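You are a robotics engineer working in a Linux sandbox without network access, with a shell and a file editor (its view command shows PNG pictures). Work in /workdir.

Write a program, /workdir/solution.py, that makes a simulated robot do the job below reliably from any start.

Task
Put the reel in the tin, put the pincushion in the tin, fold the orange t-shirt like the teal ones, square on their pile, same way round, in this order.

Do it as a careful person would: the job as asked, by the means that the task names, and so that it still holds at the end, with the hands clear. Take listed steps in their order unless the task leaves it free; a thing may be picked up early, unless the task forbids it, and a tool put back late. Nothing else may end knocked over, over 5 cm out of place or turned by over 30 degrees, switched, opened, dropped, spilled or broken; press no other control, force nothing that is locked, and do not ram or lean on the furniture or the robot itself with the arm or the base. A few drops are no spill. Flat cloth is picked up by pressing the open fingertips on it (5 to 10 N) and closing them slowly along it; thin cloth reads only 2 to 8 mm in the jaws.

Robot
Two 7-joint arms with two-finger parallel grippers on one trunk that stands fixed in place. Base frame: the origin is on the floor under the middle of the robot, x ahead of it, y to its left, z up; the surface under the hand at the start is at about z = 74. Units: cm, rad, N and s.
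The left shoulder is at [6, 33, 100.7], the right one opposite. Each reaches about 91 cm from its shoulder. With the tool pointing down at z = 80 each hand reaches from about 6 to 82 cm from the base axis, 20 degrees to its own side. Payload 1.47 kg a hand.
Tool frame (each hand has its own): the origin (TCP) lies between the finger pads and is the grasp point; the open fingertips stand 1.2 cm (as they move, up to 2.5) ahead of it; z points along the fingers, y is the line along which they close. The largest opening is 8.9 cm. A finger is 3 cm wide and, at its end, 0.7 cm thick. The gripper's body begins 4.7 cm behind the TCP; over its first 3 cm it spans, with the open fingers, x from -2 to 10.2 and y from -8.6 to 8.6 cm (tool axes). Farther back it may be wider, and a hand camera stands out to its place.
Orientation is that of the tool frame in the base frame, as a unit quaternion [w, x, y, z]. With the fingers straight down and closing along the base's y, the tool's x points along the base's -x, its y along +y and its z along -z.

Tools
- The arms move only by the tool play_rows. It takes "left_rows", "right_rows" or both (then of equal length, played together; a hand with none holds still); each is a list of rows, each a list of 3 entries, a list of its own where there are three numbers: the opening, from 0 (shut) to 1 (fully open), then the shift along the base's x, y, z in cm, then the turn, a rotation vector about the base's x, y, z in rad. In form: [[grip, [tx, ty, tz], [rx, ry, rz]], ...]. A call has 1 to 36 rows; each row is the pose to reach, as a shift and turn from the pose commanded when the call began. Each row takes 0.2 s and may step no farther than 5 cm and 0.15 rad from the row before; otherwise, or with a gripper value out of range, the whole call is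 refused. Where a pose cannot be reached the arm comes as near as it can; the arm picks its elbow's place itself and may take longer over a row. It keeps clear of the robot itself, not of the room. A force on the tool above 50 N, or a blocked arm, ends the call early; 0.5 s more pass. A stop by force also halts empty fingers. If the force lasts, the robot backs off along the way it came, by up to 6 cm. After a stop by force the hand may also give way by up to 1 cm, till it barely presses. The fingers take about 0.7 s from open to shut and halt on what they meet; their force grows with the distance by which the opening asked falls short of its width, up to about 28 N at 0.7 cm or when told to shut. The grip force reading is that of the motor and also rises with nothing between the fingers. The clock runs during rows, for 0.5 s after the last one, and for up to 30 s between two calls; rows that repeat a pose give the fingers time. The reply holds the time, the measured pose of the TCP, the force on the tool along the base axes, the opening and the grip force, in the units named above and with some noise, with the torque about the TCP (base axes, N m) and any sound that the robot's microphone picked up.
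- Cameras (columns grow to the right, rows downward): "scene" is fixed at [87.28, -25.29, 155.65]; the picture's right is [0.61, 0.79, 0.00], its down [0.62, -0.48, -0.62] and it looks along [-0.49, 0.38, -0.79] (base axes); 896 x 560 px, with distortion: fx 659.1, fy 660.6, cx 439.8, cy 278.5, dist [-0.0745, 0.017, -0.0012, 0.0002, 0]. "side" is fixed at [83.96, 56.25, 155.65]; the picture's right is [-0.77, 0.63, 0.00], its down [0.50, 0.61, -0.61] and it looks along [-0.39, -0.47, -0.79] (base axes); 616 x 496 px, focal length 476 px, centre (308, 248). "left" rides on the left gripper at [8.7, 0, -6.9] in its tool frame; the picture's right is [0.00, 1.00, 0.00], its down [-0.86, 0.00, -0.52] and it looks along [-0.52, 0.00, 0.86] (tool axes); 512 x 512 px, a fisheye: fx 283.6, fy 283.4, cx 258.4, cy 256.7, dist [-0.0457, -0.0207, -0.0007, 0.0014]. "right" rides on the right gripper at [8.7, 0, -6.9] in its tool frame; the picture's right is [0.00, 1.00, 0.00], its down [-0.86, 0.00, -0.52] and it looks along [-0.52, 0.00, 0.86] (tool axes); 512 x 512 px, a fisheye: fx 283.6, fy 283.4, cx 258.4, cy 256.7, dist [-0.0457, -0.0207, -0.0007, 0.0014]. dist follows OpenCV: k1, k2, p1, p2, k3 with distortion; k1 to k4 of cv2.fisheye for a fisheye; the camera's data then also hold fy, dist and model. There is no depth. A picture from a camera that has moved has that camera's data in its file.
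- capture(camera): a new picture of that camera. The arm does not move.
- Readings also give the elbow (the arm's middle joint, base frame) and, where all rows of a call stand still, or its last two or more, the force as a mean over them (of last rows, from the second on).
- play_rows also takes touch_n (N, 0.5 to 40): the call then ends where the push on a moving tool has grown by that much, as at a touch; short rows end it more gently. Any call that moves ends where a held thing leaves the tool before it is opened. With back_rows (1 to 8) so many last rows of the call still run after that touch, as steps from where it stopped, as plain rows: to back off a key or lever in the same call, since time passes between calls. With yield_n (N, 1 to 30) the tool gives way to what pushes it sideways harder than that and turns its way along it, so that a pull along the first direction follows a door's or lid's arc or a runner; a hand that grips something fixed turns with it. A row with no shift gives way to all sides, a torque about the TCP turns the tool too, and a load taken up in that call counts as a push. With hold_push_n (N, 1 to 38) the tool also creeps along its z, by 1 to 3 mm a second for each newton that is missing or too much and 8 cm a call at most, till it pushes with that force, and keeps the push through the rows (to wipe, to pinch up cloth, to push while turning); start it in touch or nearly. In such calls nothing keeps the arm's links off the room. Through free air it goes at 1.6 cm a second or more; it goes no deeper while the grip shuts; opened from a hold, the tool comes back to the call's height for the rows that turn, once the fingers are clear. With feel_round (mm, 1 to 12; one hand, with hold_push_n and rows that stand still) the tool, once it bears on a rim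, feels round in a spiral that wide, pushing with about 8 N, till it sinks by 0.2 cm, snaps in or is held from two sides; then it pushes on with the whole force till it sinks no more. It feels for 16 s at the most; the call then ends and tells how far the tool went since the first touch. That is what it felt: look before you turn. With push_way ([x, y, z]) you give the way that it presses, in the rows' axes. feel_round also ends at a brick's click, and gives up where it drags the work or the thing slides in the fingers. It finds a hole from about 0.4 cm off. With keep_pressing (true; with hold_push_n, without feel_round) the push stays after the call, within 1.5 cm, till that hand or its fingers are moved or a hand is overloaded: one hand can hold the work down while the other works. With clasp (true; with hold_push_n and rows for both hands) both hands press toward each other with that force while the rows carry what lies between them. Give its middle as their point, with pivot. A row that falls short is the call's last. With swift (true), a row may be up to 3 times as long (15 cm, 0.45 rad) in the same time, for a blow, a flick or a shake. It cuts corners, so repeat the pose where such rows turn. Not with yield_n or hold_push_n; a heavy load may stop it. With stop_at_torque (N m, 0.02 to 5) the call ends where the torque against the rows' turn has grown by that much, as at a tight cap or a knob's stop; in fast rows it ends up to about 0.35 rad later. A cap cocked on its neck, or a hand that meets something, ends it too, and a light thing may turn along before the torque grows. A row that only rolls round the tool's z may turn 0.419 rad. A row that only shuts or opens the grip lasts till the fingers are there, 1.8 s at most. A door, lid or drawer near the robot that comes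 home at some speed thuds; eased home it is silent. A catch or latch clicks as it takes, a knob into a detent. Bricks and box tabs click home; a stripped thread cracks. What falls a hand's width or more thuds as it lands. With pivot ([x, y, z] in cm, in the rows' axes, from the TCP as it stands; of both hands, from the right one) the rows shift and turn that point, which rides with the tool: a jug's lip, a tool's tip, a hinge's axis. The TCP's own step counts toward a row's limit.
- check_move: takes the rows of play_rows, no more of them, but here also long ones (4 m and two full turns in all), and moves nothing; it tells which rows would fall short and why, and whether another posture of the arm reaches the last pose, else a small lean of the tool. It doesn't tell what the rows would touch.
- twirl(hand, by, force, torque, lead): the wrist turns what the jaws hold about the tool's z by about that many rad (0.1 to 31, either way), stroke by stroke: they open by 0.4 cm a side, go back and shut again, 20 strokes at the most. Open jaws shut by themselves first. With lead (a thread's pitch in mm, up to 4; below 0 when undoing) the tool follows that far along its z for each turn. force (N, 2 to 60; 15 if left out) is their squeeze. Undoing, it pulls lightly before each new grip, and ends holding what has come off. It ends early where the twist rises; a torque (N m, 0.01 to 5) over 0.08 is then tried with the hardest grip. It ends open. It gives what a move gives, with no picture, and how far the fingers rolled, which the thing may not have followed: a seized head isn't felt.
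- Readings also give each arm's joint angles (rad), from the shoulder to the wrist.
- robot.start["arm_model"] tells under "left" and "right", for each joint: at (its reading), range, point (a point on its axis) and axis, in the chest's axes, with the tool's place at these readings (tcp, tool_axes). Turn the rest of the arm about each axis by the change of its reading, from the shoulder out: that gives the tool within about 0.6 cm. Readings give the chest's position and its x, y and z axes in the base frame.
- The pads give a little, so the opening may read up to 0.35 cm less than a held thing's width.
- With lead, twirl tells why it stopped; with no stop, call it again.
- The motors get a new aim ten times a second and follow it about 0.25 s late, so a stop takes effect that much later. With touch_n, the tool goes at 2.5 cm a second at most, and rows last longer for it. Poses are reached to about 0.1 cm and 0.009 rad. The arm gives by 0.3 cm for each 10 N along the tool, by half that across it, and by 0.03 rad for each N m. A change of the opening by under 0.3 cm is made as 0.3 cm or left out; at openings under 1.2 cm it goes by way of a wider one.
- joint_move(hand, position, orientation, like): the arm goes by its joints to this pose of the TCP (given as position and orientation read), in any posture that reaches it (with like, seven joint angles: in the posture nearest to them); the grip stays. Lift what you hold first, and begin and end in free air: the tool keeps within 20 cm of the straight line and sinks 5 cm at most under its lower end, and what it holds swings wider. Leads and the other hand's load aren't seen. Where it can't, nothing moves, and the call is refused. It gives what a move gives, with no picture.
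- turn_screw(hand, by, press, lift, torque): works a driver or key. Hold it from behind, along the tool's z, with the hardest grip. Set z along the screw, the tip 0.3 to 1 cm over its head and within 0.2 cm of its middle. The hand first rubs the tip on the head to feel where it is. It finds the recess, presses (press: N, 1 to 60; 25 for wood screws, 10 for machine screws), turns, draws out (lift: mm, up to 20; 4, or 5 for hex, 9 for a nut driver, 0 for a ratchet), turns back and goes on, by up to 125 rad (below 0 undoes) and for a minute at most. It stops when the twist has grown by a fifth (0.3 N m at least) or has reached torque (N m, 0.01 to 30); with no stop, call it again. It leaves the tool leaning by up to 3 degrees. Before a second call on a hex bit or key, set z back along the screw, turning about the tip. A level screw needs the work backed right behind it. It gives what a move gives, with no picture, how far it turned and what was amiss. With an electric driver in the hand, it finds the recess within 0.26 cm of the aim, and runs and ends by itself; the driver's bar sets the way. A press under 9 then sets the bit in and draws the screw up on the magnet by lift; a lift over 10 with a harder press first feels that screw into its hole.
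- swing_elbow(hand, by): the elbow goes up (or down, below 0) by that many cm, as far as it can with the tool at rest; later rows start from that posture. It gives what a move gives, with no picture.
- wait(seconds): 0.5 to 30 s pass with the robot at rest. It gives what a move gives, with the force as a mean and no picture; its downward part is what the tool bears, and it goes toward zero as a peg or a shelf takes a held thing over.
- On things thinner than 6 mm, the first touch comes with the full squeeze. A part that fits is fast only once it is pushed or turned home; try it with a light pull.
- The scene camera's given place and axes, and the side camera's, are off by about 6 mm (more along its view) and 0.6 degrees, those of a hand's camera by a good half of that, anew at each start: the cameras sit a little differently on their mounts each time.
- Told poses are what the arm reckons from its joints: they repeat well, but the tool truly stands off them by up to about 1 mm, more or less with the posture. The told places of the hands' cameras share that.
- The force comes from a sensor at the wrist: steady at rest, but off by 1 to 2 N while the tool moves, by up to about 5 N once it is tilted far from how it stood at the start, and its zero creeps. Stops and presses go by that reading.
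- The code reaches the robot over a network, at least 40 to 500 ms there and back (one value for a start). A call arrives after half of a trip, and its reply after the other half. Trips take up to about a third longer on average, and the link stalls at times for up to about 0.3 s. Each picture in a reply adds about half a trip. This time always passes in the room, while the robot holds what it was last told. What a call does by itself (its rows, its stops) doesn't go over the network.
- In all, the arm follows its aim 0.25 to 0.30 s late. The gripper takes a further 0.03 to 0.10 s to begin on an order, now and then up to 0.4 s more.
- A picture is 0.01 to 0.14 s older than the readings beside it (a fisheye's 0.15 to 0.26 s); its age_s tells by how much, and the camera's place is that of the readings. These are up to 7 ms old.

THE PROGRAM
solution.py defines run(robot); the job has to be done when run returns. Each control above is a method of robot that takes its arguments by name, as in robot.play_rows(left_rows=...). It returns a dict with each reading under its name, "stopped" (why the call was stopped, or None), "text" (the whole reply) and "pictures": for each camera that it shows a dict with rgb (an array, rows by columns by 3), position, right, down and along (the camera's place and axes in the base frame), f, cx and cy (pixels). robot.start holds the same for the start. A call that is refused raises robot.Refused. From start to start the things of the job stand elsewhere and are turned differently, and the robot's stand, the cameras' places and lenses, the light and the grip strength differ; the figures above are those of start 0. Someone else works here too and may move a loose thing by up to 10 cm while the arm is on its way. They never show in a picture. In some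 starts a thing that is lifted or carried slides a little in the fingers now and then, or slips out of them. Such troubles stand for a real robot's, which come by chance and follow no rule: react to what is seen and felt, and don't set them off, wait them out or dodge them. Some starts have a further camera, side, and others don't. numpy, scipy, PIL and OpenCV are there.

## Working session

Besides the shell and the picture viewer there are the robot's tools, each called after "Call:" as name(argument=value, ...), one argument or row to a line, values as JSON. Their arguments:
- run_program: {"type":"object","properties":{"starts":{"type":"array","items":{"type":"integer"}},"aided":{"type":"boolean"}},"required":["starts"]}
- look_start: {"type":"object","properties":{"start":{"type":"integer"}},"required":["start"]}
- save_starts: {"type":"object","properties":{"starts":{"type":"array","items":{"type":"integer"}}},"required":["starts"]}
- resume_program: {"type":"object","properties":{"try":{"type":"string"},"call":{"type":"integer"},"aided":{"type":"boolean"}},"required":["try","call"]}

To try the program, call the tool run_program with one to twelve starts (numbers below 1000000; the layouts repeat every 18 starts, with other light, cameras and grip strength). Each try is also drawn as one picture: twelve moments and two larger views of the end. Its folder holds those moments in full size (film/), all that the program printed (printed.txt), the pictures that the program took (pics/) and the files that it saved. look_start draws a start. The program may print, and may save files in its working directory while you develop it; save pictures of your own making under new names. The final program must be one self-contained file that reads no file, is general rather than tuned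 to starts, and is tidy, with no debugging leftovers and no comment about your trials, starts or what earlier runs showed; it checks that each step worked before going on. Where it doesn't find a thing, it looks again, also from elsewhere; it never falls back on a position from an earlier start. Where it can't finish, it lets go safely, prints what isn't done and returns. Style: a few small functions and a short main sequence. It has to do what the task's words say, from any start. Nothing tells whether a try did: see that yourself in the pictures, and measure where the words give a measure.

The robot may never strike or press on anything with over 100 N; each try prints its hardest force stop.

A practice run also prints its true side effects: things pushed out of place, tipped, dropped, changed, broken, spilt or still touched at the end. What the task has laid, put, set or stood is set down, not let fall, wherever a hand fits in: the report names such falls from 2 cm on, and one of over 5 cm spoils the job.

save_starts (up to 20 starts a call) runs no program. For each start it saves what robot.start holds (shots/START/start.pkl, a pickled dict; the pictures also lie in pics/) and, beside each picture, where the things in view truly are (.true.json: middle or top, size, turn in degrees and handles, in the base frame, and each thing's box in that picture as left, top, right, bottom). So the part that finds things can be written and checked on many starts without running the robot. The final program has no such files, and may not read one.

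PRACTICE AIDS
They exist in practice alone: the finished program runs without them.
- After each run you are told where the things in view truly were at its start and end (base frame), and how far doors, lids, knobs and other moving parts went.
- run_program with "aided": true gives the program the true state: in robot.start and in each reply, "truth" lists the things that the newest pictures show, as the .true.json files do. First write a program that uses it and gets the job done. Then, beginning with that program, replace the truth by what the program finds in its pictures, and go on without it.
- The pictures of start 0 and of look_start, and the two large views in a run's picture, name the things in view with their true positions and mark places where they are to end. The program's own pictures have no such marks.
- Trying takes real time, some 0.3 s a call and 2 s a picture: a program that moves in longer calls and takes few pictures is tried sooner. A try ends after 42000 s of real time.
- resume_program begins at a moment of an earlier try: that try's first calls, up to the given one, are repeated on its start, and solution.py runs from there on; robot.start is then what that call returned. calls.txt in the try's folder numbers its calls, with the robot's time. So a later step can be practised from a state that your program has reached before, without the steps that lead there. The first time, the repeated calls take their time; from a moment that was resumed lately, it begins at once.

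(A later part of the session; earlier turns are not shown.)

```bash
cd /workdir && cat src/b_vision.py src/c_tin.py
```

```text
# ---------------------------------------------------------------- seeing

HUES = {'orange': (12, 34, .4), 'red': (-15, 11, .42), 'blue': (205, 245, .33), 'teal': (150, 192, .25),
        'yellow': (36, 70, .25)}     # from, to, least saturation


def project(picture, points):
    """Pixel columns and rows of points, and whether the camera has a free view of them."""
    axes = np.array([picture['right'], picture['down'], picture['along']], 'f4')
    x, y, z = np.moveaxis((points - np.array(picture['position'])).astype('f4') @ axes.T, -1, 0)
    k = picture.get('dist', np.zeros(5))
    if picture.get('model') == 'fisheye':
        r = np.hypot(x, y) + 1e-6
        angle = np.arctan2(r, z)
        scale = angle * np.polyval([*k[3::-1], 1], angle ** 2) / r
        u, v = x * scale, y * scale
        between_fingers = (np.abs(u) < .29) & (v < .5) & ((picture.get('jaws') or 0) > 8.5)
        free = (angle < 1.) & ((v < .06) | between_fingers)
    else:
        u, v = x / np.maximum(z, 1), y / np.maximum(z, 1)
        r2 = np.minimum(u * u + v * v, 2)
        scale = np.polyval([k[4], k[1], k[0], 1], r2)
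        u, v, free = u * scale, v * scale, (z > 1) & (r2 < 1.2)
    u, v = u * picture['f'] + picture['cx'], v * picture.get('fy', picture['f']) + picture['cy']
    height, width = picture['rgb'].shape[:2]
    return u.astype('f4'), v.astype('f4'), free & (u > 1) & (v > 1) & (u < width - 2) & (v < height - 2)


class Map:
    """A picture redrawn to scale on a square of a plane, level unless other axes are given."""

    def __init__(self, picture, middle, half, cell, rows=(1, 0, 0), columns=(0, 1, 0)):
        self.cell, self.axes = cell, np.array([rows, columns], float)
        self.origin = middle - half * self.axes.sum(0)
        size = int(2 * half / cell) + 1
        self.points = self.spot(np.moveaxis(np.indices((size, size)), 0, -1))
        u, v, self.seen = project(picture, self.points)
        self.rgb = cv2.remap(picture['rgb'], u, v, cv2.INTER_LINEAR)
        hsv = cv2.cvtColor(cv2.blur(self.rgb.astype('f4') / 255, (2, 2)), cv2.COLOR_RGB2HSV)
        self.hue, self.saturation, self.value = (hsv[..., 0] + 30) % 360 - 30, hsv[..., 1], hsv[..., 2]

    def spot(self, index):
        return self.origin + np.asarray(index) @ self.axes * self.cell

    def sample(self, image, points):
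        index = (points - self.origin) @ self.axes.T / self.cell
        return ndimage.map_coordinates(image.astype('f4'), np.moveaxis(index, -1, 0), order=1)

    def colour(self, name):
        low, high, strength = HUES[name]
        return (self.hue > low) & (self.hue < high) & (self.saturation > strength) & (self.value > .1) & self.seen

    def morph(self, mask, operation, width):
        size = int(width / self.cell) | 1
        disc = cv2.getStructuringElement(cv2.MORPH_ELLIPSE, (size, size))
        return cv2.morphologyEx(mask.astype('u1'), operation, disc) > 0

    def area(self, mask):
        return mask.sum() * self.cell ** 2

    def blobs(self, mask, least, most=np.inf):
        """The filled patches of a mask with an area in the given range, largest first."""
        labels, _ = ndimage.label(ndimage.binary_fill_holes(mask))
        areas = np.bincount(labels.ravel()) * self.cell ** 2
        return [labels == i for i in np.argsort(-areas) if i and least < areas[i] < most]

    def whole(self, mask):
        """Whether a patch lies entirely within what was seen."""
        rim = ndimage.binary_dilation(mask, iterations=2)
        return self.seen[rim].all() and not (rim[[0, -1]].any() or rim[:, [0, -1]].any())

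    def box(self, mask):
        """Middle, long direction, length and width of the smallest rectangle round a patch."""
        middle, (a, b), angle = cv2.minAreaRect(np.argwhere(mask).astype('f4'))
        angle = np.radians(angle if a >= b else angle + 90)
        return Thing(self.spot(middle), np.array([np.cos(angle), np.sin(angle)]) @ self.axes,
                     (max(a, b) + .5) * self.cell, (min(a, b) + .5) * self.cell)


class Thing:
    """A rectangle on the table."""

    def __init__(self, middle, way, length, width):
        self.middle, self.way, self.length, self.width = middle, way, length, width

    def distance(self, points):
        """How far points lie outside the rectangle (below 0: inside)."""
        offset = points - self.middle
        along = np.abs(offset @ self.way) - self.length / 2
        side = np.abs(offset @ across(self.way)) - self.width / 2
        return np.hypot(np.maximum(along, 0), np.maximum(side, 0)) + np.minimum(np.maximum(along, side), 0)


class Table:
    """The table's near edge: the longest straight step from bright floor to dark top."""

    def __init__(self, pictures):
        points, darker = [], []
        for picture in pictures:
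            view = Map(picture, np.array([50., -15., TABLE]), 80, .5)
            slope = np.stack(np.gradient(cv2.GaussianBlur(np.log(view.value + .03), (0, 0), 1.5)), -1)
            steep = np.linalg.norm(slope, axis=-1)
            strong = ndimage.binary_erosion(view.seen, iterations=5) & (steep > .035) & ~view.morph(
                view.saturation > .4, cv2.MORPH_DILATE, 4)
            points.append(view.points[strong][:, :2])
            darker.append(-slope[strong] / steep[strong][:, None])
        points, darker = np.concatenate(points), np.concatenate(darker)
        best = 0
        for angle in np.radians(np.arange(-65, 65.1, .5)):
            way = np.array([np.cos(angle), np.sin(angle)])
            votes, depths = np.histogram(points[darker @ way > .97] @ way, np.arange(28, 70, .5))
            votes = ndimage.gaussian_filter1d(votes.astype(float), 2)
            if votes.max() > best:
                best, self.inward, self.near = votes.max(), at(way, 0), depths[votes.argmax()] + .25
        if not best:
            raise Failed("the table's edge was not found")
        self.left = across(self.inward)

    def depth(self, points):
        return points @ self.inward - self.near

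    def spot(self, sideways, depth, height=0.):
        return self.left * sideways + self.inward * (self.near + depth) + UP * (TABLE + height)

    def covers(self, points):
        return (self.depth(points) > -2) & (self.depth(points) < 66)


def see_small(view, on_table, colour):
    """The reel (orange, with pale ends) or the pincushion (red, on a pale base)."""
    coloured = view.colour(colour) & on_table
    if colour == 'red':
        found = view.blobs(view.morph(coloured, cv2.MORPH_OPEN, 1.2), 5, 30)
    else:
        least = view.rgb.min(-1)
        pale = (least > 1.35 * np.median(least[on_table & view.seen])) & on_table
        shirt = view.morph(view.morph(coloured, cv2.MORPH_CLOSE, .6), cv2.MORPH_OPEN, 5)
        coloured &= ~view.morph(shirt, cv2.MORPH_DILATE, 1)
        pale &= view.morph(coloured, cv2.MORPH_DILATE, 2)
        found = view.blobs(view.morph(view.morph(coloured | pale, cv2.MORPH_CLOSE, .6), cv2.MORPH_OPEN, 1.6), 5, 30)
        found = [b for b in found if view.area(b & pale) > .35 and view.area(b & coloured) > 2]
        found.sort(key=lambda b: -view.area(b & pale))
    return next((view.box(b) for b in found if view.whole(b)), None)


def see_tin(view, on_table):
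    mask = view.morph(view.colour('blue') & on_table, cv2.MORPH_CLOSE, 1.5)
    found = view.blobs(view.morph(mask, cv2.MORPH_OPEN, .8), 90, 280)
    return next((view.box(b) for b in found if view.whole(b)), None)


def see_pile(view, on_table):
    """The teal pile, with its direction toward the collar."""
    found = view.blobs(view.morph(view.colour('teal') & on_table, cv2.MORPH_OPEN, 2), 250, 800)
    if not found or not view.whole(found[0]):
        return None
    pile = view.box(found[0])
    shade = np.log(view.value + .03)
    marks = np.abs(ndimage.gaussian_filter(shade, .3 / view.cell) - ndimage.gaussian_filter(shade, 1. / view.cell))
    ends = [Thing(pile.middle + sign * 5.5 * pile.way, pile.way, 6, 11).distance(view.points) < 0 for sign in (1, -1)]
    if marks[ends[1]].mean() > marks[ends[0]].mean():
        pile.way = -pile.way
    return pile


def see_shirt(view, on_table):
    """The patch that the orange shirt covers, or None."""
    mask = view.morph(view.colour('orange') & on_table, cv2.MORPH_CLOSE, .8)
    found = view.blobs(view.morph(mask, cv2.MORPH_OPEN, .8), 120)
    return found[0] if found else None


def see_heap(view, on_table):
    mask = see_shirt(view, on_table)
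    return view.box(mask) if mask is not None and view.whole(mask) else None


SEEN_AT = {'reel': 1.6, 'pincushion': 2.2, 'tin': 3.2, 'pile': 4., 'shirt': 1.}    # height of each outline


def see(name, picture, table, near=None):
    """Find a thing in a picture, near a given place or anywhere on the table; None if it isn't there."""
    z = TABLE + SEEN_AT[name]
    if near is None:
        view = Map(picture, at(picture['position'], z), 55, .25)
    else:
        view = Map(picture, at(near, z), 34 if name in ('pile', 'shirt') else 22, .15)
    on_table = table.covers(view.points) & view.seen
    if not on_table.any():
        return None
    if name in ('reel', 'pincushion'):
        return see_small(view, on_table, 'orange' if name == 'reel' else 'red')
    return {'tin': see_tin, 'pile': see_pile, 'shirt': see_heap}[name](view, on_table)


# ---------------------------------------------------------------- looking round

def overlook(hand, target, height):
    """A pose from which the hand's camera sees the target from about that far above."""
    way = outward(hand, target)
    for tilt in range(8, 71, 2):
        z, sight = lean(way, tilt), lean(way, tilt - 8)
        eye = at(target, TABLE) - sight * height
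        p = eye - 8.7 * wrist_axes(hand, eye, z)[:, 0] + 6.9 * z
        p += way * max(0, 44 - gap(p, SHOULDER[hand]))
        if np.linalg.norm(wrist(hand, p, z)) < REACH:
            break
    return p, rolled(hand, p, z, 0)


class Scene:
    """What is known of the table and where the things were last seen."""

    def __init__(self, rig):
        self.rig, self.last = rig, {}
        pictures = [dict(rig.state['pictures'][h], jaws=rig.opening(h)) for h in HANDS]
        for hand in HANDS:
            rig.unwind(hand, np.array([48., 27. * SIDE[hand], 108.]), 24)
        pictures = [rig.picture(h) for h in HANDS] + pictures
        self.table = Table(pictures)
        for name in SEEN_AT:
            self.last[name] = next(filter(None, (see(name, p, self.table) for p in pictures)), None)

    def view(self, target, height, hand=None):
        """A picture of the target from above, taken by the given hand or else the nearer one."""
        hand = hand or nearest_hand(target)
        self.rig.reach(hand, *overlook(hand, target, height))
        return self.rig.picture(hand)

    def find(self, name, hand=None):
        """Look closely at a thing where it was last seen; if it isn't there, search the table."""
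        height = 40 if name in ('pile', 'shirt') else 30
        hands = [hand] if hand else HANDS
        lookouts = [(h, SHOULDER[h] + far * np.array([np.cos(a), np.sin(a), 0]))
                    for far in (60, 76) for a in (0, -.8, .6) for h in hands if a * SIDE[h] < .5 or h == 'right']
        for lookout in [None] + lookouts:
            if lookout:
                self.last[name] = see(name, self.view(lookout[1], 46, lookout[0]), self.table) or self.last[name]
            for _ in range(3):
                guess = self.last[name]
                if guess is None:
                    break
                self.last[name] = thing = see(name, self.view(guess.middle, height, hand), self.table, guess.middle)
                if thing and gap(thing.middle, guess.middle) < 5:
                    return thing
        raise Failed(f'the {name} was not found')


# ---------------------------------------------------------------- reel and pincushion

WIDTH = {'reel': 3., 'pincushion': 4.2}


def standing(p, turn, clearance):
    """The TCP's place when the pads' ends are at p and the fingertips clear the table by so much."""
    z = turn.apply(UP)
    return at(p - 1.2 * z, TABLE + clearance - TIPS * z[2] + 1.5 * np.hypot(z[0], z[1]))


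def tilt_of(turn):
    return np.degrees(np.arccos(np.clip(-turn.apply(UP)[2], -1, 1)))


def grips(name, thing, hand, picture):
    """Ways to take a thing as (orientation, width), those with free room and little lean first."""
    view = Map(picture, thing.middle, 9, .2)
    clutter = (view.saturation > .35) & (thing.distance(view.points) > .8)
    if name == 'reel':
        ways = [(across(thing.way), 3., 0), (thing.way, 4.4, 12)]
    else:
        ways = [(Rot.from_rotvec(UP * a).apply(across(outward(hand, thing.middle))), 4.2, 5 * abs(a))
                for a in np.linspace(-1.5, 1.5, 9)]
    rated = []
    for closing, width, dislike in ways:
        turn = upright(hand, at(thing.middle, TABLE + 6), closing)
        if turn is not None:
            fingers = Thing(thing.middle, closing, width + 5, 3.6).distance(view.points) < 0
            rated.append((dislike + tilt_of(turn) + 8 * view.area(clutter & fingers), turn, width))
    return [r[1:] for r in sorted(rated, key=lambda r: r[0])]


def holds(rig, hand, width):
    return abs(rig.opening(hand) - width) < 1.6


def pick(rig, scene, name, hand):
    """Take the reel or the pincushion; returns its width in the jaws and the tool's lean, or None."""
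    thing = scene.find(name, hand)
    ways = grips(name, thing, hand, rig.picture(hand))
    if not ways:
        return None
    turn, width = ways[0]
    p = standing(thing.middle, turn, .4)
    rig.reach(hand, p + 7 * UP, turn, width + 2.2)
    again = see(name, rig.picture(hand), scene.table, thing.middle)
    if again and gap(again.middle, thing.middle) > 1.5:
        scene.last[name] = again
        return None
    rig.move({hand: (p, turn, None)}, step=2, touch_n=6)
    if rig.place(hand)[2] < p[2] + .8:
        rig.move({hand: (None, None, 0, 2)})
    if rig.jaws[hand] or not holds(rig, hand, width):
        rig.move({hand: [(None, None, width + 2.2), (p + 10 * UP, None, None)]})
        return None
    rig.move({hand: (p + 10 * UP, None, None)}, step=2.5)
    return width, tilt_of(turn)


def set_down(rig, hand, spot, turn, floor, width):
    """Lower what the hand holds until it stands on the floor at spot, let go and rise."""
    p = standing(spot, turn, floor + .4)
    rig.reach(hand, p + 8 * UP, turn)
    if holds(rig, hand, width):
        rig.move({hand: (p + 3.5 * UP, turn, None)}, step=2.5)
        rig.move({hand: (p - .3 * UP, turn, None)}, step=1, touch_n=3)
        rig.move({hand: [(None, None, width + 1.4, 3), (p + 10 * UP, None, None)]}, step=2.5)
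    rig.move({hand: (None, None, OPEN)})


def free_spot(scene, hand):
    """A clear place on the table that both hands reach, for passing a thing on."""
    spots = np.array([scene.table.spot(s, d) for s in range(-50, 51, 2) for d in range(6, 30, 2)])
    room = np.min([t.distance(spots) for t in scene.last.values() if t], axis=0)
    far = [max(gap(p, SHOULDER[OTHER[hand]]), gap(p, SHOULDER[hand])) for p in spots]
    return spots[np.argmin(far + 10 * np.maximum(7 - room, 0))]


def slot(scene, name, tin):
    """The place in the tin for a thing: in the half that the other thing leaves free."""
    other = scene.last['reel' if name == 'pincushion' else 'pincushion']
    inside = other and tin.distance(other.middle) < 0
    halves = [tin.middle + sign * 2.9 * tin.way for sign in (1, -1)]
    return max(halves, key=lambda p: gap(p, other.middle) if inside else -np.linalg.norm(p[:2]))


def put_in_tin(rig, scene, name):
    for _ in range(8):
        tin = scene.find('tin')
        thing = scene.find(name)
        if tin.distance(thing.middle) < -1:
            return
        hand = nearest_hand(thing.middle, tin.middle)
        passing = max(gap(t.middle, SHOULDER[hand]) for t in (thing, tin)) > 78
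        hand = nearest_hand(thing.middle) if passing else hand
        passing = passing and hand != nearest_hand(tin.middle)
        held = pick(rig, scene, name, hand)
        if not held:
            rig.move({hand: (None, None, OPEN)})
            continue
        width, tilt = held
        if passing:
            spot = free_spot(scene, hand)
            closings, floor = [across(outward(hand, spot))], 0
        else:
            tin = scene.find('tin', hand)
            spot, closings, floor = slot(scene, name, tin), [across(tin.way), tin.way], .4
        turns = [upright(hand, at(spot, TABLE + 8), c, tilt) for c in closings]
        turn = min((t for t in turns if t is not None), key=lambda t: tilt_of(t) // 12)
        set_down(rig, hand, spot, turn, floor, width)
        scene.last[name] = Thing(spot, tin.way, 4, 4)
    raise Failed(f'the {name} could not be put in the tin')
```

```bash
cd /workdir && cat src/d_air.py src/dbg.py exp.py which.py build.sh kin.py
```

```text
# ---------------------------------------------------------------- opening the shirt in the air

def has_cloth(rig, hand):
    return rig.opening(hand) > .1


def take_heap(rig, scene):
    """Pinch the heap's farthest flap; returns the hand and on which side of its jaws the cloth leaves."""
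    heap = scene.find('shirt')
    view = Map(scene.view(heap.middle, 40), at(heap.middle, TABLE + 1), 36, .2)
    cloth = view.points[see_shirt(view, scene.table.covers(view.points))]
    tip = cloth[np.linalg.norm(cloth - cloth.mean(0), axis=1).argmax()]
    flap = cloth[np.linalg.norm(cloth - tip, axis=1) < 6].mean(0)
    way = level(unit(tip - flap) + unit(tip - cloth.mean(0)))
    p = at(flap + .3 * way, TABLE + 2.8)
    hand = nearest_hand(p)
    turn = upright(hand, p + 5 * UP, across(way)) or facing(hand, p + 5 * UP)
    rig.reach(hand, p + 6 * UP, turn, 5.8)
    rig.move({hand: [(p, None, None, 3), (None, None, 0)]})
    return hand, 1 if turn.apply([1, 0, 0]) @ way < 0 else -1


def hang_point(hand):
    return np.array([62., 15. * SIDE[hand], 146.])


def side_look(hand, target, z, back):
    """The level pose at height z that points at the target from so far away."""
    p = at(target - back * outward(hand, target), z)
    return p, facing(hand, p, 88), OPEN


def hanging(picture, top):
    """The hanging shirt's outline on the upright plane under top that faces the camera."""
    view = Map(picture, top - 42 * UP, 24, .15, rows=-UP, columns=across(top - picture['position']))
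    found = view.blobs(view.morph(view.colour('orange'), cv2.MORPH_OPEN, .5), 4)
    return view, found[0] if found else None


def lowest_tip(rig, hand, top):
    """The lowest point of the shirt that hangs from top, from two looks of the free hand."""
    picture = rig.picture(hand)
    view, mask = hanging(picture, top)
    if mask is None:
        return None
    cloth = view.points[mask]
    tip = cloth[cloth[:, 2] < cloth[:, 2].min() + .5].mean(0)
    ray = unit(tip - picture['position'])
    rig.move({hand: side_look(hand, tip, tip[2] + 1.5, 13)})
    picture = rig.picture(hand)
    view, mask = hanging(picture, top)
    if mask is None:
        return None
    eye, normal = np.array(picture['position']), np.cross(*view.axes)
    line = tip + np.arange(-11, 12, .1)[:, None] * ray
    shadows = eye + (line - eye) * (((top - eye) @ normal) / ((line - eye) @ normal))[:, None]
    inside = np.max([view.sample(mask, shadows + d * view.axes[1]) for d in (-.5, 0, .5)], axis=0) > .5
    return line[inside.argmax()] if inside.any() else None


import json, time, pickle
LOG = open('log.txt', 'w'); T0 = time.time()
def log(*a): print(*a, file=LOG, flush=True)
_call = Rig.call
def _logged(self, tool, **a):
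    import sys
    r = _call(self, tool, **a); self.n = getattr(self, 'n', 0) + 1; L = self.state
    f = sys._getframe(1); who = []
    while f and len(who) < 3 and f.f_code.co_name != '<module>':
        if f.f_code.co_name not in ('move', 'picture', 'reach', 'view'): who.append(f'{f.f_code.co_name}:{f.f_lineno}')
        f = f.f_back
    if tool == 'capture':
        p = r['pictures'][a['camera']]
        meta = {k: (v.tolist() if hasattr(v, 'tolist') else v) for k, v in p.items() if k != 'rgb'}
        meta['jaws'] = L.get(a['camera'] + '_opening'); meta['who'] = who; meta['truth'] = shirt_truth(self)
        name = f"c{self.n:03d}_{a['camera']}"
        json.dump(meta, open(name + '.json', 'w')); cv2.imwrite(name + '.png', p['rgb'][..., ::-1])
        T = meta['truth']
        log(f'#{self.n} pic', name, who[:2], json.dumps([T['own_corners'], T['neck'], T['lies_open'], T['top_z']]) if T and who[-1][:3] not in ('put', 'fin', '__i', 'pic') else '')
    else:
        hs = [h for h in HANDS if h + '_rows' in a or a.get('hand') == h]
        log(f'#{self.n}', tool[:5], len(a.get('left_rows') or a.get('right_rows') or []), who[:2], 't=%.1f r=%d' % (L['clock'], time.time() - T0),
            *[f"{h[0].upper()}{np.round(self.place(h),1).tolist()} F{np.round(self.force(h),1).tolist()} o={self.opening(h)} e={L[h+'_elbow'][1]:.0f} q={np.round(L[h+'_joint angles'],1).tolist()}".replace(', ', ',') for h in hs])
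        extra = [l for l in r['text'].split('\n') if not l.startswith(('left_', 'right_', 'clock', 'chest', 'left joints', 'right joints'))]
        if extra: log('   TEXT', extra)
    return r
Rig.call = _logged
def shirt_truth(rig):
    for t in rig.state.get('truth') or []:
        if t['name'] == 'orange t-shirt': return t
def radial(h,p): return np.hypot(p[...,0]-SHOULDER[h][0],p[...,1]-SHOULDER[h][1])
def plan(table,things,span=42,drop=32):
    best=None
    X,Y=np.meshgrid(np.arange(30,70,1.),np.arange(-60,50,1.));C=np.stack([X,Y,0*X],-1).reshape(-1,3)
    short=lambda v:np.maximum(v,0)**2
    for ang in np.radians(np.arange(-60,31,5)):
        way=np.array([np.cos(ang),np.sin(ang),0]);side=across(way)
        cost=np.zeros(len(C))
        for h in HANDS:
            end=C+side*SIDE[h]*span/2
            cost+=3*short(radial(h,end+way*(drop+2))-83)+short(36-radial(h,end))+.1*short(-table.depth(end))
            for t in things: cost+=.3*short(6-t.distance(end))
            for a in(-6,4,14,24,drop+2):
              for b in (14,5):
                p=C+side*SIDE[h]*b+way*a
                cost+=2*short(1-table.depth(p))
                for t in things: cost+=.5*short(4-t.distance(p))
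            hem=C+side*SIDE[h]*13+way*(drop-2)
            cost+=.3*short(np.minimum(radial('left',hem),radial('right',hem))-72)
        k=cost.argmin()
        if best is None or cost[k]<best[0]:best=cost[k],C[k],way
    return best
def pinch_to(rig, p, q, way, t0, t1, slow):
    h = nearest_hand(p, q); d = level(q-p); L = gap(p,q)
    R = upright(h, at(p,TABLE+8), d)
    def spin(a): return Rot.from_rotvec(across(d)*np.radians(a))*R
    g = standing(p, R, -.2)
    rig.reach(h, g+5*UP, R, 4.4)
    rig.move({h: (g, None, None, 2)})
    rig.move({h: (None, None, 0, slow)})
    e = standing(q, R, 1.2+t1/60)
    W = []
    for a in (45,90,135,180):
        s=(1-np.cos(np.radians(a)))/2
        W.append((g+(e-g)*s+UP*np.sin(np.radians(a))*L*.42, spin(t1*a/180), None))
    rig.move({h: W+[(None,None,3.),(e+UP*7+d*t1/20,None,None)]}, step=3.5)
def run(robot):
    rig = Rig(robot); w = which(robot)
    V = {0:'A0',1:'A9',6:'A9',7:'B9',9:'C9',12:'D9',16:'B0',17:'A0',14:'A9',2:'A9',5:'A9',4:'A0'}[w]
    log('variant', V)
    scene = Scene(rig)
    for n in ('reel', 'pincushion'):
        try: put_in_tin(rig, scene, n)
        except Failed as e: print(e)
    pile = scene.find('pile'); tin = scene.last['tin']
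    cost, C, way = plan(scene.table, [tin, pile]); side = across(way); log('plan', cost, C, way)
    h, em = take_heap(rig, scene); o = OTHER[h]; H = hang_point(h); g = rig.place(h)
    rig.move({h: [(g+UP*22-outward(h, g)*6, None, None), (H, facing(h, H, 60), None)], o: [(None,None,None), side_look(o, H, 97, 22)]})
    for k in range(3):
        tip = lowest_tip(rig, o, H+2*rig.turn(h).apply(UP)); log('tip', tip)
        if tip is None: return
        rig.move({o: [side_look(o, tip, tip[2]+1.3, 7)[:2]+(5.,), side_look(o, tip, tip[2]+1.3, 0)[:2]+(5.,), (None,None,0)]}, step=4)
        if has_cloth(rig, o): break
        rig.move({o: [(None,None,OPEN), side_look(o, H, 97, 22)]})
    S = np.linalg.norm(rig.place(h)-rig.place(o))-1; log('span', S, 'em', em)
    roll = {h: SIDE[h]*em*(75 if V[1]=='9' else 0), o: SIDE[o]*(75 if V[1]=='9' else 0)}
    def both(pts, tilt=0):
        W = {x: [] for x in HANDS}
        for a, z, *r in pts:
            for x in HANDS:
                p = at(C+way*a+side*SIDE[x]*S/2, TABLE+z)
                W[x].append((p, facing(x, p, r[0] if r else tilt, roll[x], level(way+outward(x,p))), None, *r[1:]))
        return W
    rig.move(both([(14, 44, 50)]))
    for x in HANDS: rig.raise_elbow(x)
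    for c in ('scene','side','left','right'): rig.picture(c)
    if V[0]=='A':
        rig.move(both([(34, 36, 50), (33, 29, 50), (3, 5, 15), (0, 3.6, 10)]), step=3.5)
    elif V[0]=='B':
        rig.move(both([(-2, 40, 25), (-13, 34, 10), (-13, 7, 0), (0, 5, 10), (31, 4.2, 25)]), step=4)
    else:
        rig.move(both([(-2, 35, 35)]))
        rig.move(both([(22, 35, 45, 2)]+([(22,33,45,1)] if V[0]=='D' else [])+[(4, 7, 20, 3), (0, 3.6, 10, 1)]), step=14.5, swift=True)
    rig.picture('scene')
    rig.move({x: [(None,None,3.), (rig.place(x)+UP*9+side*SIDE[x]*3, None, None)] for x in HANDS})
    M = C+way*14
    scene.view(M, 44); rig.picture('scene')
    T = shirt_truth(rig); oc = np.array(T['own_corners']); nk = np.array(T['neck'])
    if T['lies_open'] < .7: return
    ax = level(nk-oc[:2].mean(0)); lat = across(ax); mid = oc[:2].mean(0)
    for sl, hm, t1, slow in ((2,1,0,1),(3,0,40,4)):
        sg = np.sign((oc[hm]-mid)@lat)
        def mirror(p): return p-2*lat*((p-mid)@lat-sg*9.)
        ps = [oc[sl]-lat*sg*2.5-ax*1.5, oc[hm]-lat*sg*1.3+ax*2.5]
        if w in (1,17,5,2): ps = [oc[hm]-lat*sg*1.3+ax*12, ps[0]][::-1]
        for p in ps:
            pinch_to(rig, p, mirror(p), way, 0, t1, slow); rig.picture('scene')
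    scene.view(M, 44)
WHICH={(39.74, 23.71, 108.97): 0, (37.83, 26.69, 106.56): 1, (46.1, -4.05, 97.48): 2, (38.13, 52.19, 110.51): 3, (46.26, -1.21, 103.63): 4, (37.47, 27.2, 110.48): 5, (41.91, 19.74, 101.53): 6, (49.62, 30.4, 101.66): 7, (41.04, 49.24, 108.72): 8, (43.5, 15.67, 105.31): 9, (48.36, 41.55, 102.19): 10, (45.52, -8.29, 99.76): 11, (40.27, 22.82, 105.77): 12, (38.64, 42.9, 105.39): 13, (41.6, 48.78, 105.79): 14, (38.33, 25.85, 105.91): 15, (44.21, 13.63, 106.52): 16, (44.2, 29.98, 104.23): 17}
def which(robot): return min(WHICH.items(), key=lambda kv: np.linalg.norm(np.array(kv[0])-robot.start["left_position"]))[1]
#!/bin/bash
# build.sh exp  -> experiment build with logging
cd /workdir
if [ "$1" = exp ]; then cat src/[a-y]_*.py src/dbg.py which.py exp.py > solution.py
elif [ "$1" = dbg ]; then cat src/[a-z]_*.py src/dbg.py > solution.py
else cat src/[a-z]_*.py > solution.py; fi
python3 -c "import ast;ast.parse(open('/workdir/solution.py').read())"
import numpy as np, pickle
from scipy.spatial.transform import Rotation as Rot
M=pickle.load(open('/workdir/shots/0/start.pkl','rb'))['arm_model']
def fk(h,q,M=M):
    m=M[h];R=np.eye(3);t=np.array([0,0,100.7]);pts=[];ax=[]
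    for p,a,q0,qi in zip(m['point'],m['axis'],m['at'],q):
        p=np.array(p);a=np.array(a)/np.linalg.norm(a)
        pts.append(R@p+t);ax.append(R@a)
        r=Rot.from_rotvec(a*(qi-q0)).as_matrix()
        t=R@(p-r@p)+t;R=R@r
    return R@np.array(m['tcp'])+t,R@np.array(m['tool_axes']).T,np.array(pts),np.array(ax)
if __name__=='__main__':
    np.set_printoptions(precision=2,suppress=True)
    for h in('left','right'):
        p,R,pts,ax=fk(h,np.zeros(7));print(h,p,R,pts,ax,sep='\n')
    print(fk('right',[0.497, 0.67, 0.23, 1.438, -0.281, 0.81, -2.747])[0])
```

```bash
cd /workdir && ls runs && for s in 16 0; do echo == $s; grep -v "put_in_tin\|find:\|pick:\|set_down\|__init__" runs/006_start$s/log.txt | cut -c1-330 | tail -40; done
```

```text
002_start7
003_start7
004_start12
004_start17
004_start7
005_start0
005_start1
005_start10
005_start12
005_start14
005_start15
005_start16
005_start17
005_start5
005_start6
005_start7
005_start9
006_start0
006_start1
006_start12
006_start14
006_start16
006_start17
006_start2
006_start4
006_start5
006_start6
006_start7
006_start9
== 16
#76 play_ 10 ['pinch_to:718', 'run:777'] t=112.2 r=2068 L[69.9,22.6,89.0] F[0.0,-0.6,-0.5] o=3.04 e=31 q=[3.0,-1.3,-1.6,0.6,1.5,-1.4,-2.8] R[65.5,-29.3,91.4] F[0.5,0.0,-0.9] o=8.84 e=-32 q=[0.1,0.3,-0.0,1.9,0.0,0.6,-0.1]
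   TEXT ['left hand out of reach, approached as far as the arm can: row 1 (row 1: joint 1 at its end (1 is at the shoulder); short by 0.6 cm and 0.052 rad)']
#77 play_ 3 ['pinch_to:719', 'run:777'] t=113.3 r=2071 L[70.6,21.4,84.7] F[0.3,-0.6,0.1] o=4.43 e=30 q=[3.1,-1.4,-1.6,0.6,1.5,-1.4,-2.8]
   TEXT ['left hand out of reach, approached as far as the arm can: row 2 (row 2: joint 1 at its end (1 is at the shoulder); short by 4.5 cm and 0.0 rad)']
#78 play_ 1 ['pinch_to:720', 'run:777'] t=114.5 r=2075 L[70.6,21.4,84.7] F[0.1,-0.5,0.2] o=0.0 e=30 q=[3.1,-1.4,-1.6,0.6,1.5,-1.4,-2.8]
#79 play_ 15 ['pinch_to:726', 'run:777'] t=115.3 r=2078 L[70.5,21.4,84.8] F[0.3,-0.2,0.2] o=0.0 e=30 q=[3.1,-1.4,-1.6,0.7,1.5,-1.4,-2.8]
   TEXT ['left hand out of reach, approached as far as the arm can: row 1 (row 1: joint 1 at its end (1 is at the shoulder); short by 1.5 cm and 0.122 rad)']
#80 pic c080_scene ['run:777'] [[[44.2, -20.1, 75.0], [42.2, 10.8, 75.1], [73.4, 21.6, 74.6], [72.3, -20.6, 75.1]], [67.3, -1.0, 74.2], 0.76, 78.3]
#81 play_ 15 ['pinch_to:718', 'run:777'] t=117.8 r=2087 L[70.4,21.5,86.5] F[-0.1,-0.1,0.1] o=3.0 e=30 q=[3.1,-1.4,-1.6,0.6,1.5,-1.4,-2.8] R[52.1,-40.0,99.8] F[0.3,-0.1,-0.7] o=8.84 e=-34 q=[-0.0,-0.1,-0.1,2.1,0.0,1.0,-0.0]
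   TEXT ['left hand out of reach, approached as far as the arm can: row 4 (row 4: joint 1 at its end (1 is at the shoulder); short by 0.7 cm and 0.0 rad)']
#82 play_ 7 ['pinch_to:719', 'run:777'] t=120.0 r=2107 L[44.8,9.8,76.7] F[1.7,-1.5,11.1] o=4.51 e=37 q=[2.8,-1.3,-1.7,2.2,1.3,-1.3,-1.4]
#83 play_ 1 ['pinch_to:720', 'run:777'] t=121.4 r=2152 L[44.8,9.8,77.0] F[0.7,1.9,16.8] o=0.27 e=37 q=[2.8,-1.3,-1.7,2.2,1.4,-1.3,-1.4]
#84 play_ 12 ['pinch_to:726', 'run:777'] t=123.4 r=2208 L[45.8,4.4,80.3] F[0.2,0.3,-0.3] o=0.27 e=30 q=[3.1,-1.5,-1.5,1.5,1.6,-1.6,-1.5]
   TEXT ['left hand out of reach, approached as far as the arm can: row 7 (row 7: joint 1 at its end (1 is at the shoulder); short by 1.3 cm and 0.0 rad)']
#85 pic c085_scene ['run:777'] [[[40.9, -19.4, 74.6], [41.3, 5.4, 79.3], [69.3, 21.8, 74.8], [71.8, -21.1, 75.0]], [66.3, -0.5, 74.2], 0.72, 80.1]
#86 play_ 14 ['pinch_to:718', 'run:777'] t=125.9 r=2257 L[45.7,4.6,85.3] F[-0.3,-0.2,-0.1] o=2.96 e=30 q=[3.1,-1.4,-1.5,1.5,1.7,-1.7,-1.5] R[65.2,-24.6,92.2] F[0.0,-0.2,-0.1] o=5.71 e=-31 q=[0.1,0.4,-0.0,1.6,-0.0,1.1,0.0]
   TEXT ['left hand out of reach, approached as far as the arm can: row 5 (row 5: joint 1, 6 at its end (1 is at the shoulder); short by 1.3 cm and 0.0 rad)']
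#87 swing 0 ['raise_elbow:170', 'pinch_to:718'] t=126.9 r=2259 L[45.7,4.6,85.3] F[-0.1,-0.3,0.5] o=2.96 e=30 q=[3.1,-1.3,-1.6,1.5,1.9,-1.5,-1.6]
   TEXT ['left hand out of reach, approached as far as the arm can: row 1']
#88 play_ 4 ['pinch_to:719', 'run:777'] t=128.8 r=2305 R[70.7,-18.2,76.8] F[-0.8,0.1,8.3] o=4.16 e=-27 q=[0.2,0.9,-0.0,1.4,0.0,0.9,0.1]
#89 play_ 4 ['pinch_to:720', 'run:777'] t=131.0 r=2404 R[70.7,-18.1,77.0] F[-0.2,0.8,9.5] o=0.76 e=-27 q=[0.2,0.9,-0.0,1.4,0.0,0.9,0.1]
#90 play_ 12 ['pinch_to:726', 'run:777'] t=134.1 r=2522 R[68.2,-6.0,82.7] F[0.0,0.6,-2.0] o=0.71 e=-19 q=[0.4,1.3,0.9,0.5,-1.2,1.8,0.6]
   TEXT ['right hand out of reach, approached as far as the arm can: row 6 (row 6: the arm would meet the other arm; short by 2.1 cm and 0.052 rad)']
#91 pic c091_scene ['run:777'] [[[40.5, -14.3, 75.2], [40.2, 10.5, 73.2], [69.6, 21.7, 74.7], [71.7, -9.0, 80.5]], [66.6, -0.9, 74.2], 0.62, 82.4]
#92 play_ 11 ['pinch_to:718', 'run:777'] t=137.1 r=2595 L[45.7,4.6,86.0] F[0.3,0.2,0.0] o=8.88 e=30 q=[3.1,-1.3,-1.6,1.5,1.9,-1.6,-1.6] R[68.2,-6.0,85.9] F[0.0,0.6,-1.6] o=3.04 e=-19 q=[0.4,1.6,2.3,0.5,-2.7,2.1,0.4]
   TEXT ['left hand out of reach, approached as far as the arm can: row 1 (row 1: the arm would meet the other arm; short by 1.1 cm and 0.0 rad)']
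#93 swing 0 ['raise_elbow:170', 'pinch_to:718'] t=138.0 r=2596 L[45.7,4.6,86.1] F[0.1,0.1,0.0] o=8.88 e=30 q=[3.1,-1.3,-1.6,1.5,1.9,-1.6,-1.6]
   TEXT ['left hand out of reach, approached as far as the arm can: row 1']
#94 play_ 6 ['pinch_to:719', 'run:777'] t=139.9 r=2600 R[64.8,-8.0,84.3] F[0.2,0.4,-1.4] o=4.43 e=-27 q=[0.1,1.7,2.1,1.1,-2.4,2.3,0.7]
   TEXT ['right hand out of reach, approached as far as the arm can: row 2 (row 2: the arm would meet the other arm; short by 4.6 cm and 0.0 rad)']
#95 play_ 4 ['pinch_to:720', 'run:777'] t=142.2 r=2605 R[64.8,-8.0,84.3] F[0.3,0.4,-1.4] o=0.0 e=-27 q=[0.1,1.7,2.1,1.1,-2.4,2.3,0.7]
#96 play_ 17 ['pinch_to:726', 'run:777'] t=142.9 r=2608 R[64.7,-8.1,84.3] F[0.1,0.5,-1.8] o=0.0 e=-27 q=[0.1,1.7,2.1,1.1,-2.4,2.3,0.7]
   TEXT ['right hand out of reach, approached as far as the arm can: row 1 (row 1: the arm would meet the other arm; short by 2.9 cm and 0.035 rad)']
#97 pic c097_scene ['run:777'] [[[40.6, -14.1, 75.5], [40.2, 10.5, 73.2], [69.6, 21.7, 74.7], [71.1, -10.1, 78.1]], [66.6, -0.9, 74.2], 0.63, 80.1]
#98 play_ 12 ['run:778'] t=144.5 r=2613 L[45.6,4.8,89.0] F[-0.6,-0.2,0.3] o=8.88 e=30 q=[3.1,-1.3,-1.5,1.5,1.8,-1.7,-1.6] R[64.6,-8.1,85.0] F[-0.1,0.3,-1.8] o=3.0 e=-27 q=[0.1,1.7,2.1,1.1,-2.4,2.3,0.7]
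   TEXT ['right hand out of reach, approached as far as the arm can: row 1 (row 1: the arm would meet the other arm; short by 4.0 cm and 0.0 rad)']
#99 swing 0 ['raise_elbow:170', 'run:778'] t=145.4 r=2615 L[45.6,4.8,89.0] F[-0.4,-0.3,0.5] o=8.88 e=30 q=[3.1,-1.3,-1.5,1.5,1.8,-1.7,-1.6]
   TEXT ['left hand out of reach, approached as far as the arm can: row 1']
#100 swing 0 ['raise_elbow:170', 'run:778'] t=147.1 r=2618 R[64.6,-8.1,85.0] F[0.5,0.3,-1.5] o=3.0 e=-28 q=[0.0,1.2,1.3,1.1,-1.5,1.9,0.8]
#101 pic c101_left ['run:778'] [[[40.6, -14.1, 75.5], [40.2, 10.5, 73.2], [69.6, 21.7, 74.7], [71.1, -10.1, 78.1]], [66.6, -0.9, 74.2], 0.63, 80.1]
== 0
variant A0
   TEXT ["stopped in row 4 (left hand): the force on the tool changed by as much as was asked; the commanded pose now lies on the row's line, as far along as the tool got"]
   TEXT ["stopped in row 4 (left hand): the force on the tool changed by as much as was asked; the commanded pose now lies on the row's line, as far along as the tool got"]
plan 8.170359110555811 [49.  0.  0.] [1. 0. 0.]
#55 play_ 1 ['take_heap:608', 'run:737'] t=98.7 r=382 R[56.6,-8.5,106.0] F[-0.1,0.0,0.1] o=8.88 e=-29 q=[0.3,0.2,0.1,1.6,-0.0,1.2,0.0]
#56 pic c056_right ['take_heap:608', 'run:737'] [[[66.3, -7.7, 74.1], [64.6, -1.2, 74.1], [63.5, 2.9, 74.5], [69.1, -15.4, 74.1]], [67.9, 4.5, 74.1], 0.24, 81.3]
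#57 play_ 13 ['take_heap:616', 'run:737'] t=102.9 r=397 R[70.2,-15.7,83.0] F[0.0,0.1,0.9] o=5.76 e=-25 q=[0.3,0.8,-0.1,1.2,0.1,1.1,1.3]
#58 play_ 4 ['take_heap:617', 'run:737'] t=109.8 r=838 R[70.2,-15.7,76.8] F[-0.6,-0.2,3.3] o=0.64 e=-25 q=[0.3,0.9,-0.1,1.3,0.1,1.0,1.3]
#59 play_ 21 ['run:738'] t=115.0 r=1068 L[45.4,-0.7,97.0] F[0.3,-3.5,0.8] o=8.88 e=35 q=[2.9,-0.9,-2.1,2.6,-0.1,-1.5,-0.7] R[62.0,-15.0,145.8] F[-0.1,0.2,-0.7] o=0.6 e=-31 q=[0.3,0.0,-0.0,1.1,-0.0,1.0,-0.0]
#60 pic c060_left ['lowest_tip:640', 'run:740'] [[[67.4, -10.6, 117.4], [61.4, -23.0, 101.4], [56.6, -12.6, 101.5], [63.4, -14.5, 143.6]], [66.2, -11.4, 123.1], 0.12, 148.0]
#61 play_ 3 ['lowest_tip:647', 'run:740'] t=117.1 r=1161 L[51.2,-9.4,102.0] F[0.1,-3.0,1.4] o=8.88 e=32 q=[3.0,-0.8,-2.0,2.3,0.1,-1.2,-0.8]
#62 pic c062_left ['lowest_tip:648', 'run:740'] [[[67.4, -10.5, 117.4], [62.1, -22.9, 101.4], [56.8, -12.7, 101.4], [63.4, -14.5, 143.6]], [66.2, -11.3, 123.1], 0.12, 147.9]
tip [ 55.54270759 -12.7439163  101.84313617]
#63 play_ 4 ['run:742'] t=121.2 r=1424 L[55.5,-12.7,103.1] F[-0.2,-3.3,1.3] o=0.36 e=30 q=[3.1,-0.9,-2.0,2.1,0.1,-1.1,-0.9]
span 42.2707672684458 em -1
#64 play_ 8 ['run:754'] t=124.3 r=1639 L[62.9,20.8,118.1] F[0.2,-6.3,0.0] o=0.36 e=38 q=[2.5,-0.5,-1.6,1.4,2.1,-1.1,-2.5] R[63.0,-20.9,118.0] F[0.1,3.2,0.1] o=0.64 e=-33 q=[0.2,-0.2,-0.0,2.1,-0.2,0.4,0.2]
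#65 swing 0 ['raise_elbow:170', 'run:755'] t=125.9 r=1717 L[62.9,20.8,118.2] F[0.3,-6.3,0.0] o=0.36 e=34 q=[2.6,-0.3,-2.0,1.3,2.4,-0.9,-2.7]
   TEXT ['left hand out of reach, approached as far as the arm can: row 1']
#66 pic c066_scene ['run:756'] [[[63.5, -16.3, 89.3], [65.3, 12.3, 89.6], [64.5, 20.9, 115.6], [64.1, -20.9, 115.5]], [67.1, -0.7, 109.6], 0.15, 119.8]
#67 pic c067_side ['run:756'] [[[63.5, -16.3, 89.3], [65.5, 12.3, 89.6], [64.5, 20.9, 115.6], [64.1, -20.9, 115.5]], [67.1, -0.7, 109.6], 0.15, 119.8]
#68 pic c068_left ['run:756'] [[[63.5, -16.3, 89.3], [65.4, 12.3, 89.6], [64.5, 20.9, 115.6], [64.1, -20.9, 115.5]], [67.1, -0.7, 109.6], 0.15, 119.8]
#69 pic c069_right ['run:756'] [[[63.5, -16.3, 89.3], [65.4, 12.3, 89.6], [64.5, 20.9, 115.6], [64.1, -20.9, 115.5]], [67.1, -0.7, 109.6], 0.15, 119.8]
#70 play_ 22 ['run:758'] t=130.8 r=1950 L[74.3,21.2,113.1] F[0.4,-7.0,-0.2] o=0.36 e=30 q=[3.0,-1.0,-1.6,0.6,1.6,-1.2,-2.7] R[77.3,-20.9,112.2] F[0.3,3.7,-0.1] o=0.64 e=-30 q=[0.2,0.3,-0.0,1.6,-0.2,0.4,0.1]
   TEXT ['left hand out of reach, approached as far as the arm can: row 5 (row 5: joint 1 at its end (1 is at the shoulder); short by 3.2 cm and 0.017 rad)']
#71 pic c071_scene ['run:764'] [[[76.5, -15.5, 83.8], [77.4, 13.0, 84.6], [75.9, 21.3, 110.6], [78.4, -20.8, 109.8]], [79.8, -0.1, 104.4], 0.15, 114.5]
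#72 play_ 3 ['run:765'] t=133.7 r=2073 L[74.2,21.6,113.7] F[0.7,-2.9,0.5] o=2.96 e=29 q=[3.1,-1.0,-1.6,0.6,1.5,-1.2,-2.8] R[77.4,-22.8,116.6] F[0.2,0.1,0.0] o=3.04 e=-31 q=[0.2,0.3,-0.0,1.5,-0.1,0.5,0.1]
   TEXT ['left hand out of reach, approached as far as the arm can: row 2 (row 2: joint 1 at its end (1 is at the shoulder); short by 4.2 cm and 0.0 rad)']
#73 play_ 10 ['run:767'] t=136.3 r=2081 L[72.8,20.5,113.4] F[0.9,-2.7,0.5] o=2.96 e=30 q=[3.0,-1.0,-1.6,0.7,1.6,-1.3,-2.7] R[73.8,-25.4,115.8] F[0.1,0.1,-0.2] o=3.64 e=-32 q=[0.1,0.2,-0.0,1.6,-0.0,0.5,0.0]
   TEXT ['left hand out of reach, approached as far as the arm can: row 1 (row 1: joint 1 at its end (1 is at the shoulder); short by 0.8 cm and 0.035 rad)']
#74 pic c074_left ['run:767'] [[[76.3, -18.0, 74.4], [78.9, 5.6, 74.1], [81.0, 12.4, 74.1], [80.5, -26.8, 79.3]], [84.7, -11.1, 74.2], 0.27, 80.9]
#75 pic c075_scene ['run:767'] [[[76.3, -18.0, 74.4], [78.9, 5.6, 74.1], [81.0, 12.4, 74.1], [80.5, -26.8, 79.3]], [84.7, -11.1, 74.2], 0.27, 80.9]
```

```bash
cd /workdir && cat shots/0/pics/000_scene.true.json | python3 -m json.tool | tr -d ' \n' | cut -c1-3000; echo; ls runs/006_start16 runs/006_start16/film; cat mont.py cam.py
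```

```text
{"time_s":0.0,"things":[{"name":"reel","centre":[50.7,7.6,75.5],"size":[3.0,3.0,4.4],"yaw":-60.0,"tilt":90,"foot_top_z":[74.0,77.0],"box":[446,340,482,370]},{"name":"mendingtin","top":[57.6,35.3,74.4],"size":[10.4,13.4],"yaw":-57.0},{"name":"pincushion","centre":[48.1,-13.1,75.6],"size":[4.2,4.2,3.3],"yaw":76.0,"tilt":0,"foot_top_z":[74.0,77.3],"box":[314,408,348,443]},{"name":"oranget-shirt","centre":[64.8,-6.5,76.6],"corners":[[55.0,-0.1,74.5],[56.6,-12.4,77.1],[71.8,-18.1,74.7],[71.0,3.1,74.8]],"top_z":81.3,"own_corners":[[66.3,-7.7,74.1],[64.6,-1.2,74.1],[63.5,2.9,74.5],[69.1,-15.4,74.1]],"lies_open":0.24,"neck":[67.9,4.5,74.1],"box":[369,409,538,576]},{"name":"tin","centre":[57.6,35.3,75.7],"size":[11.0,14.0,3.5],"yaw":-57.0,"tilt":0,"foot_top_z":[74.0,77.5],"box":[581,246,684,331]}]}

runs/006_start16:
c003_left.json
c003_left.png
c004_right.json
c004_right.png
c006_left.json
c006_left.png
c008_left.json
c008_left.png
c010_left.json
c010_left.png
c011_left.json
c011_left.png
c013_left.json
c013_left.png
c018_left.json
c018_left.png
c025_left.json
c025_left.png
c027_left.json
c027_left.png
c029_left.json
c029_left.png
c031_right.json
c031_right.png
c033_left.json
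c033_left.png
c034_left.json
c034_left.png
c036_left.json
c036_left.png
c041_left.json
c041_left.png
c048_left.json
c048_left.png
c050_left.json
c050_left.png
c052_right.json
c052_right.png
c054_right.json
c054_right.png
c056_right.json
c056_right.png
c060_left.json
c060_left.png
c062_left.json
c062_left.png
c066_scene.json
c066_scene.png
c067_side.json
c067_side.png
c068_left.json
c068_left.png
c069_right.json
c069_right.png
c071_scene.json
c071_scene.png
c074_left.json
c074_left.png
c075_scene.json
c075_scene.png
c080_scene.json
c080_scene.png
c085_scene.json
c085_scene.png
c091_scene.json
c091_scene.png
c097_scene.json
c097_scene.png
c101_left.json
c101_left.png
calls.txt
film
film.png
log.txt
pics
printed.txt
solution.py

runs/006_start16/film:
00_0s.png
01_12s.png
02_32s.png
03_45s.png
04_62s.png
05_77s.png
06_99s.png
07_107s.png
08_115s.png
09_123s.png
10_142s.png
11_147s.png
import sys,cv2,numpy as np
def mont(ims,cols,w=None,labels=None):
    out=[]
    for i,im in enumerate(ims):
        if isinstance(im,str): im=cv2.imread(im)
        if w: im=cv2.resize(im,(w,int(im.shape[0]*w/im.shape[1])),interpolation=cv2.INTER_AREA)
        im=im.copy()
        if labels: cv2.putText(im,str(labels[i]),(5,18),0,0.6,(0,255,255),2)
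        out.append(im)
    H=max(o.shape[0] for o in out);W=max(o.shape[1] for o in out)
    rows=(len(out)+cols-1)//cols
    M=np.zeros((rows*H,cols*W,3),np.uint8)
    for i,o in enumerate(out): M[i//cols*H:i//cols*H+o.shape[0],i%cols*W:i%cols*W+o.shape[1]]=o
    return M
if __name__=='__main__':
    fs=sys.argv[4:]
    cv2.imwrite(sys.argv[1],mont(fs,int(sys.argv[2]),int(sys.argv[3]),[f.split('/')[-1][:-4] for f in fs]))
import numpy as np, cv2, json
def project(c,P):
    P=np.asarray(P,float)-np.asarray(c['position'])
    x,y,z=P@np.asarray(c['right']),P@np.asarray(c['down']),P@np.asarray(c['along'])
    f=c['f'];fy=c.get('fy',f);d=c.get('dist');m=c.get('model')
    if m=='fisheye':
        r=np.hypot(x,y)+1e-9;t=np.arctan2(r,z);t2=t*t
        td=t*(1+t2*(d[0]+t2*(d[1]+t2*(d[2]+t2*d[3]))))
        u,v=x/r*td,y/r*td;ok=t<1.25
    else:
        ok=z>1;z=np.maximum(z,1e-3);u,v=x/z,y/z
        if d is not None:
            r2=u*u+v*v;k=1+r2*(d[0]+r2*(d[1]+r2*d[4]));ok&=r2<1.5
            u,v=u*k+2*d[2]*u*v+d[3]*(r2+2*u*u),v*k+d[2]*(r2+2*v*v)+2*d[3]*u*v
    return np.where(ok,u*f+c['cx'],-1e3),np.where(ok,v*fy+c['cy'],-1e3)
def load(path):
    c=json.load(open(path[:-4]+'.json'));c['rgb']=cv2.imread(path)[...,::-1].copy();return c
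def ortho(c,z=74,x0=10,x1=125,y0=-100,y1=90,res=0.4,img=None):
    X,Y=np.meshgrid(np.arange(x1,x0,-res),np.arange(y1,y0,-res),indexing='ij')
    u,v=project(c,np.stack([X,Y,np.full_like(X,z)],-1))
    return cv2.remap(c['rgb'] if img is None else img,u.astype('f4'),v.astype('f4'),cv2.INTER_LINEAR)
```

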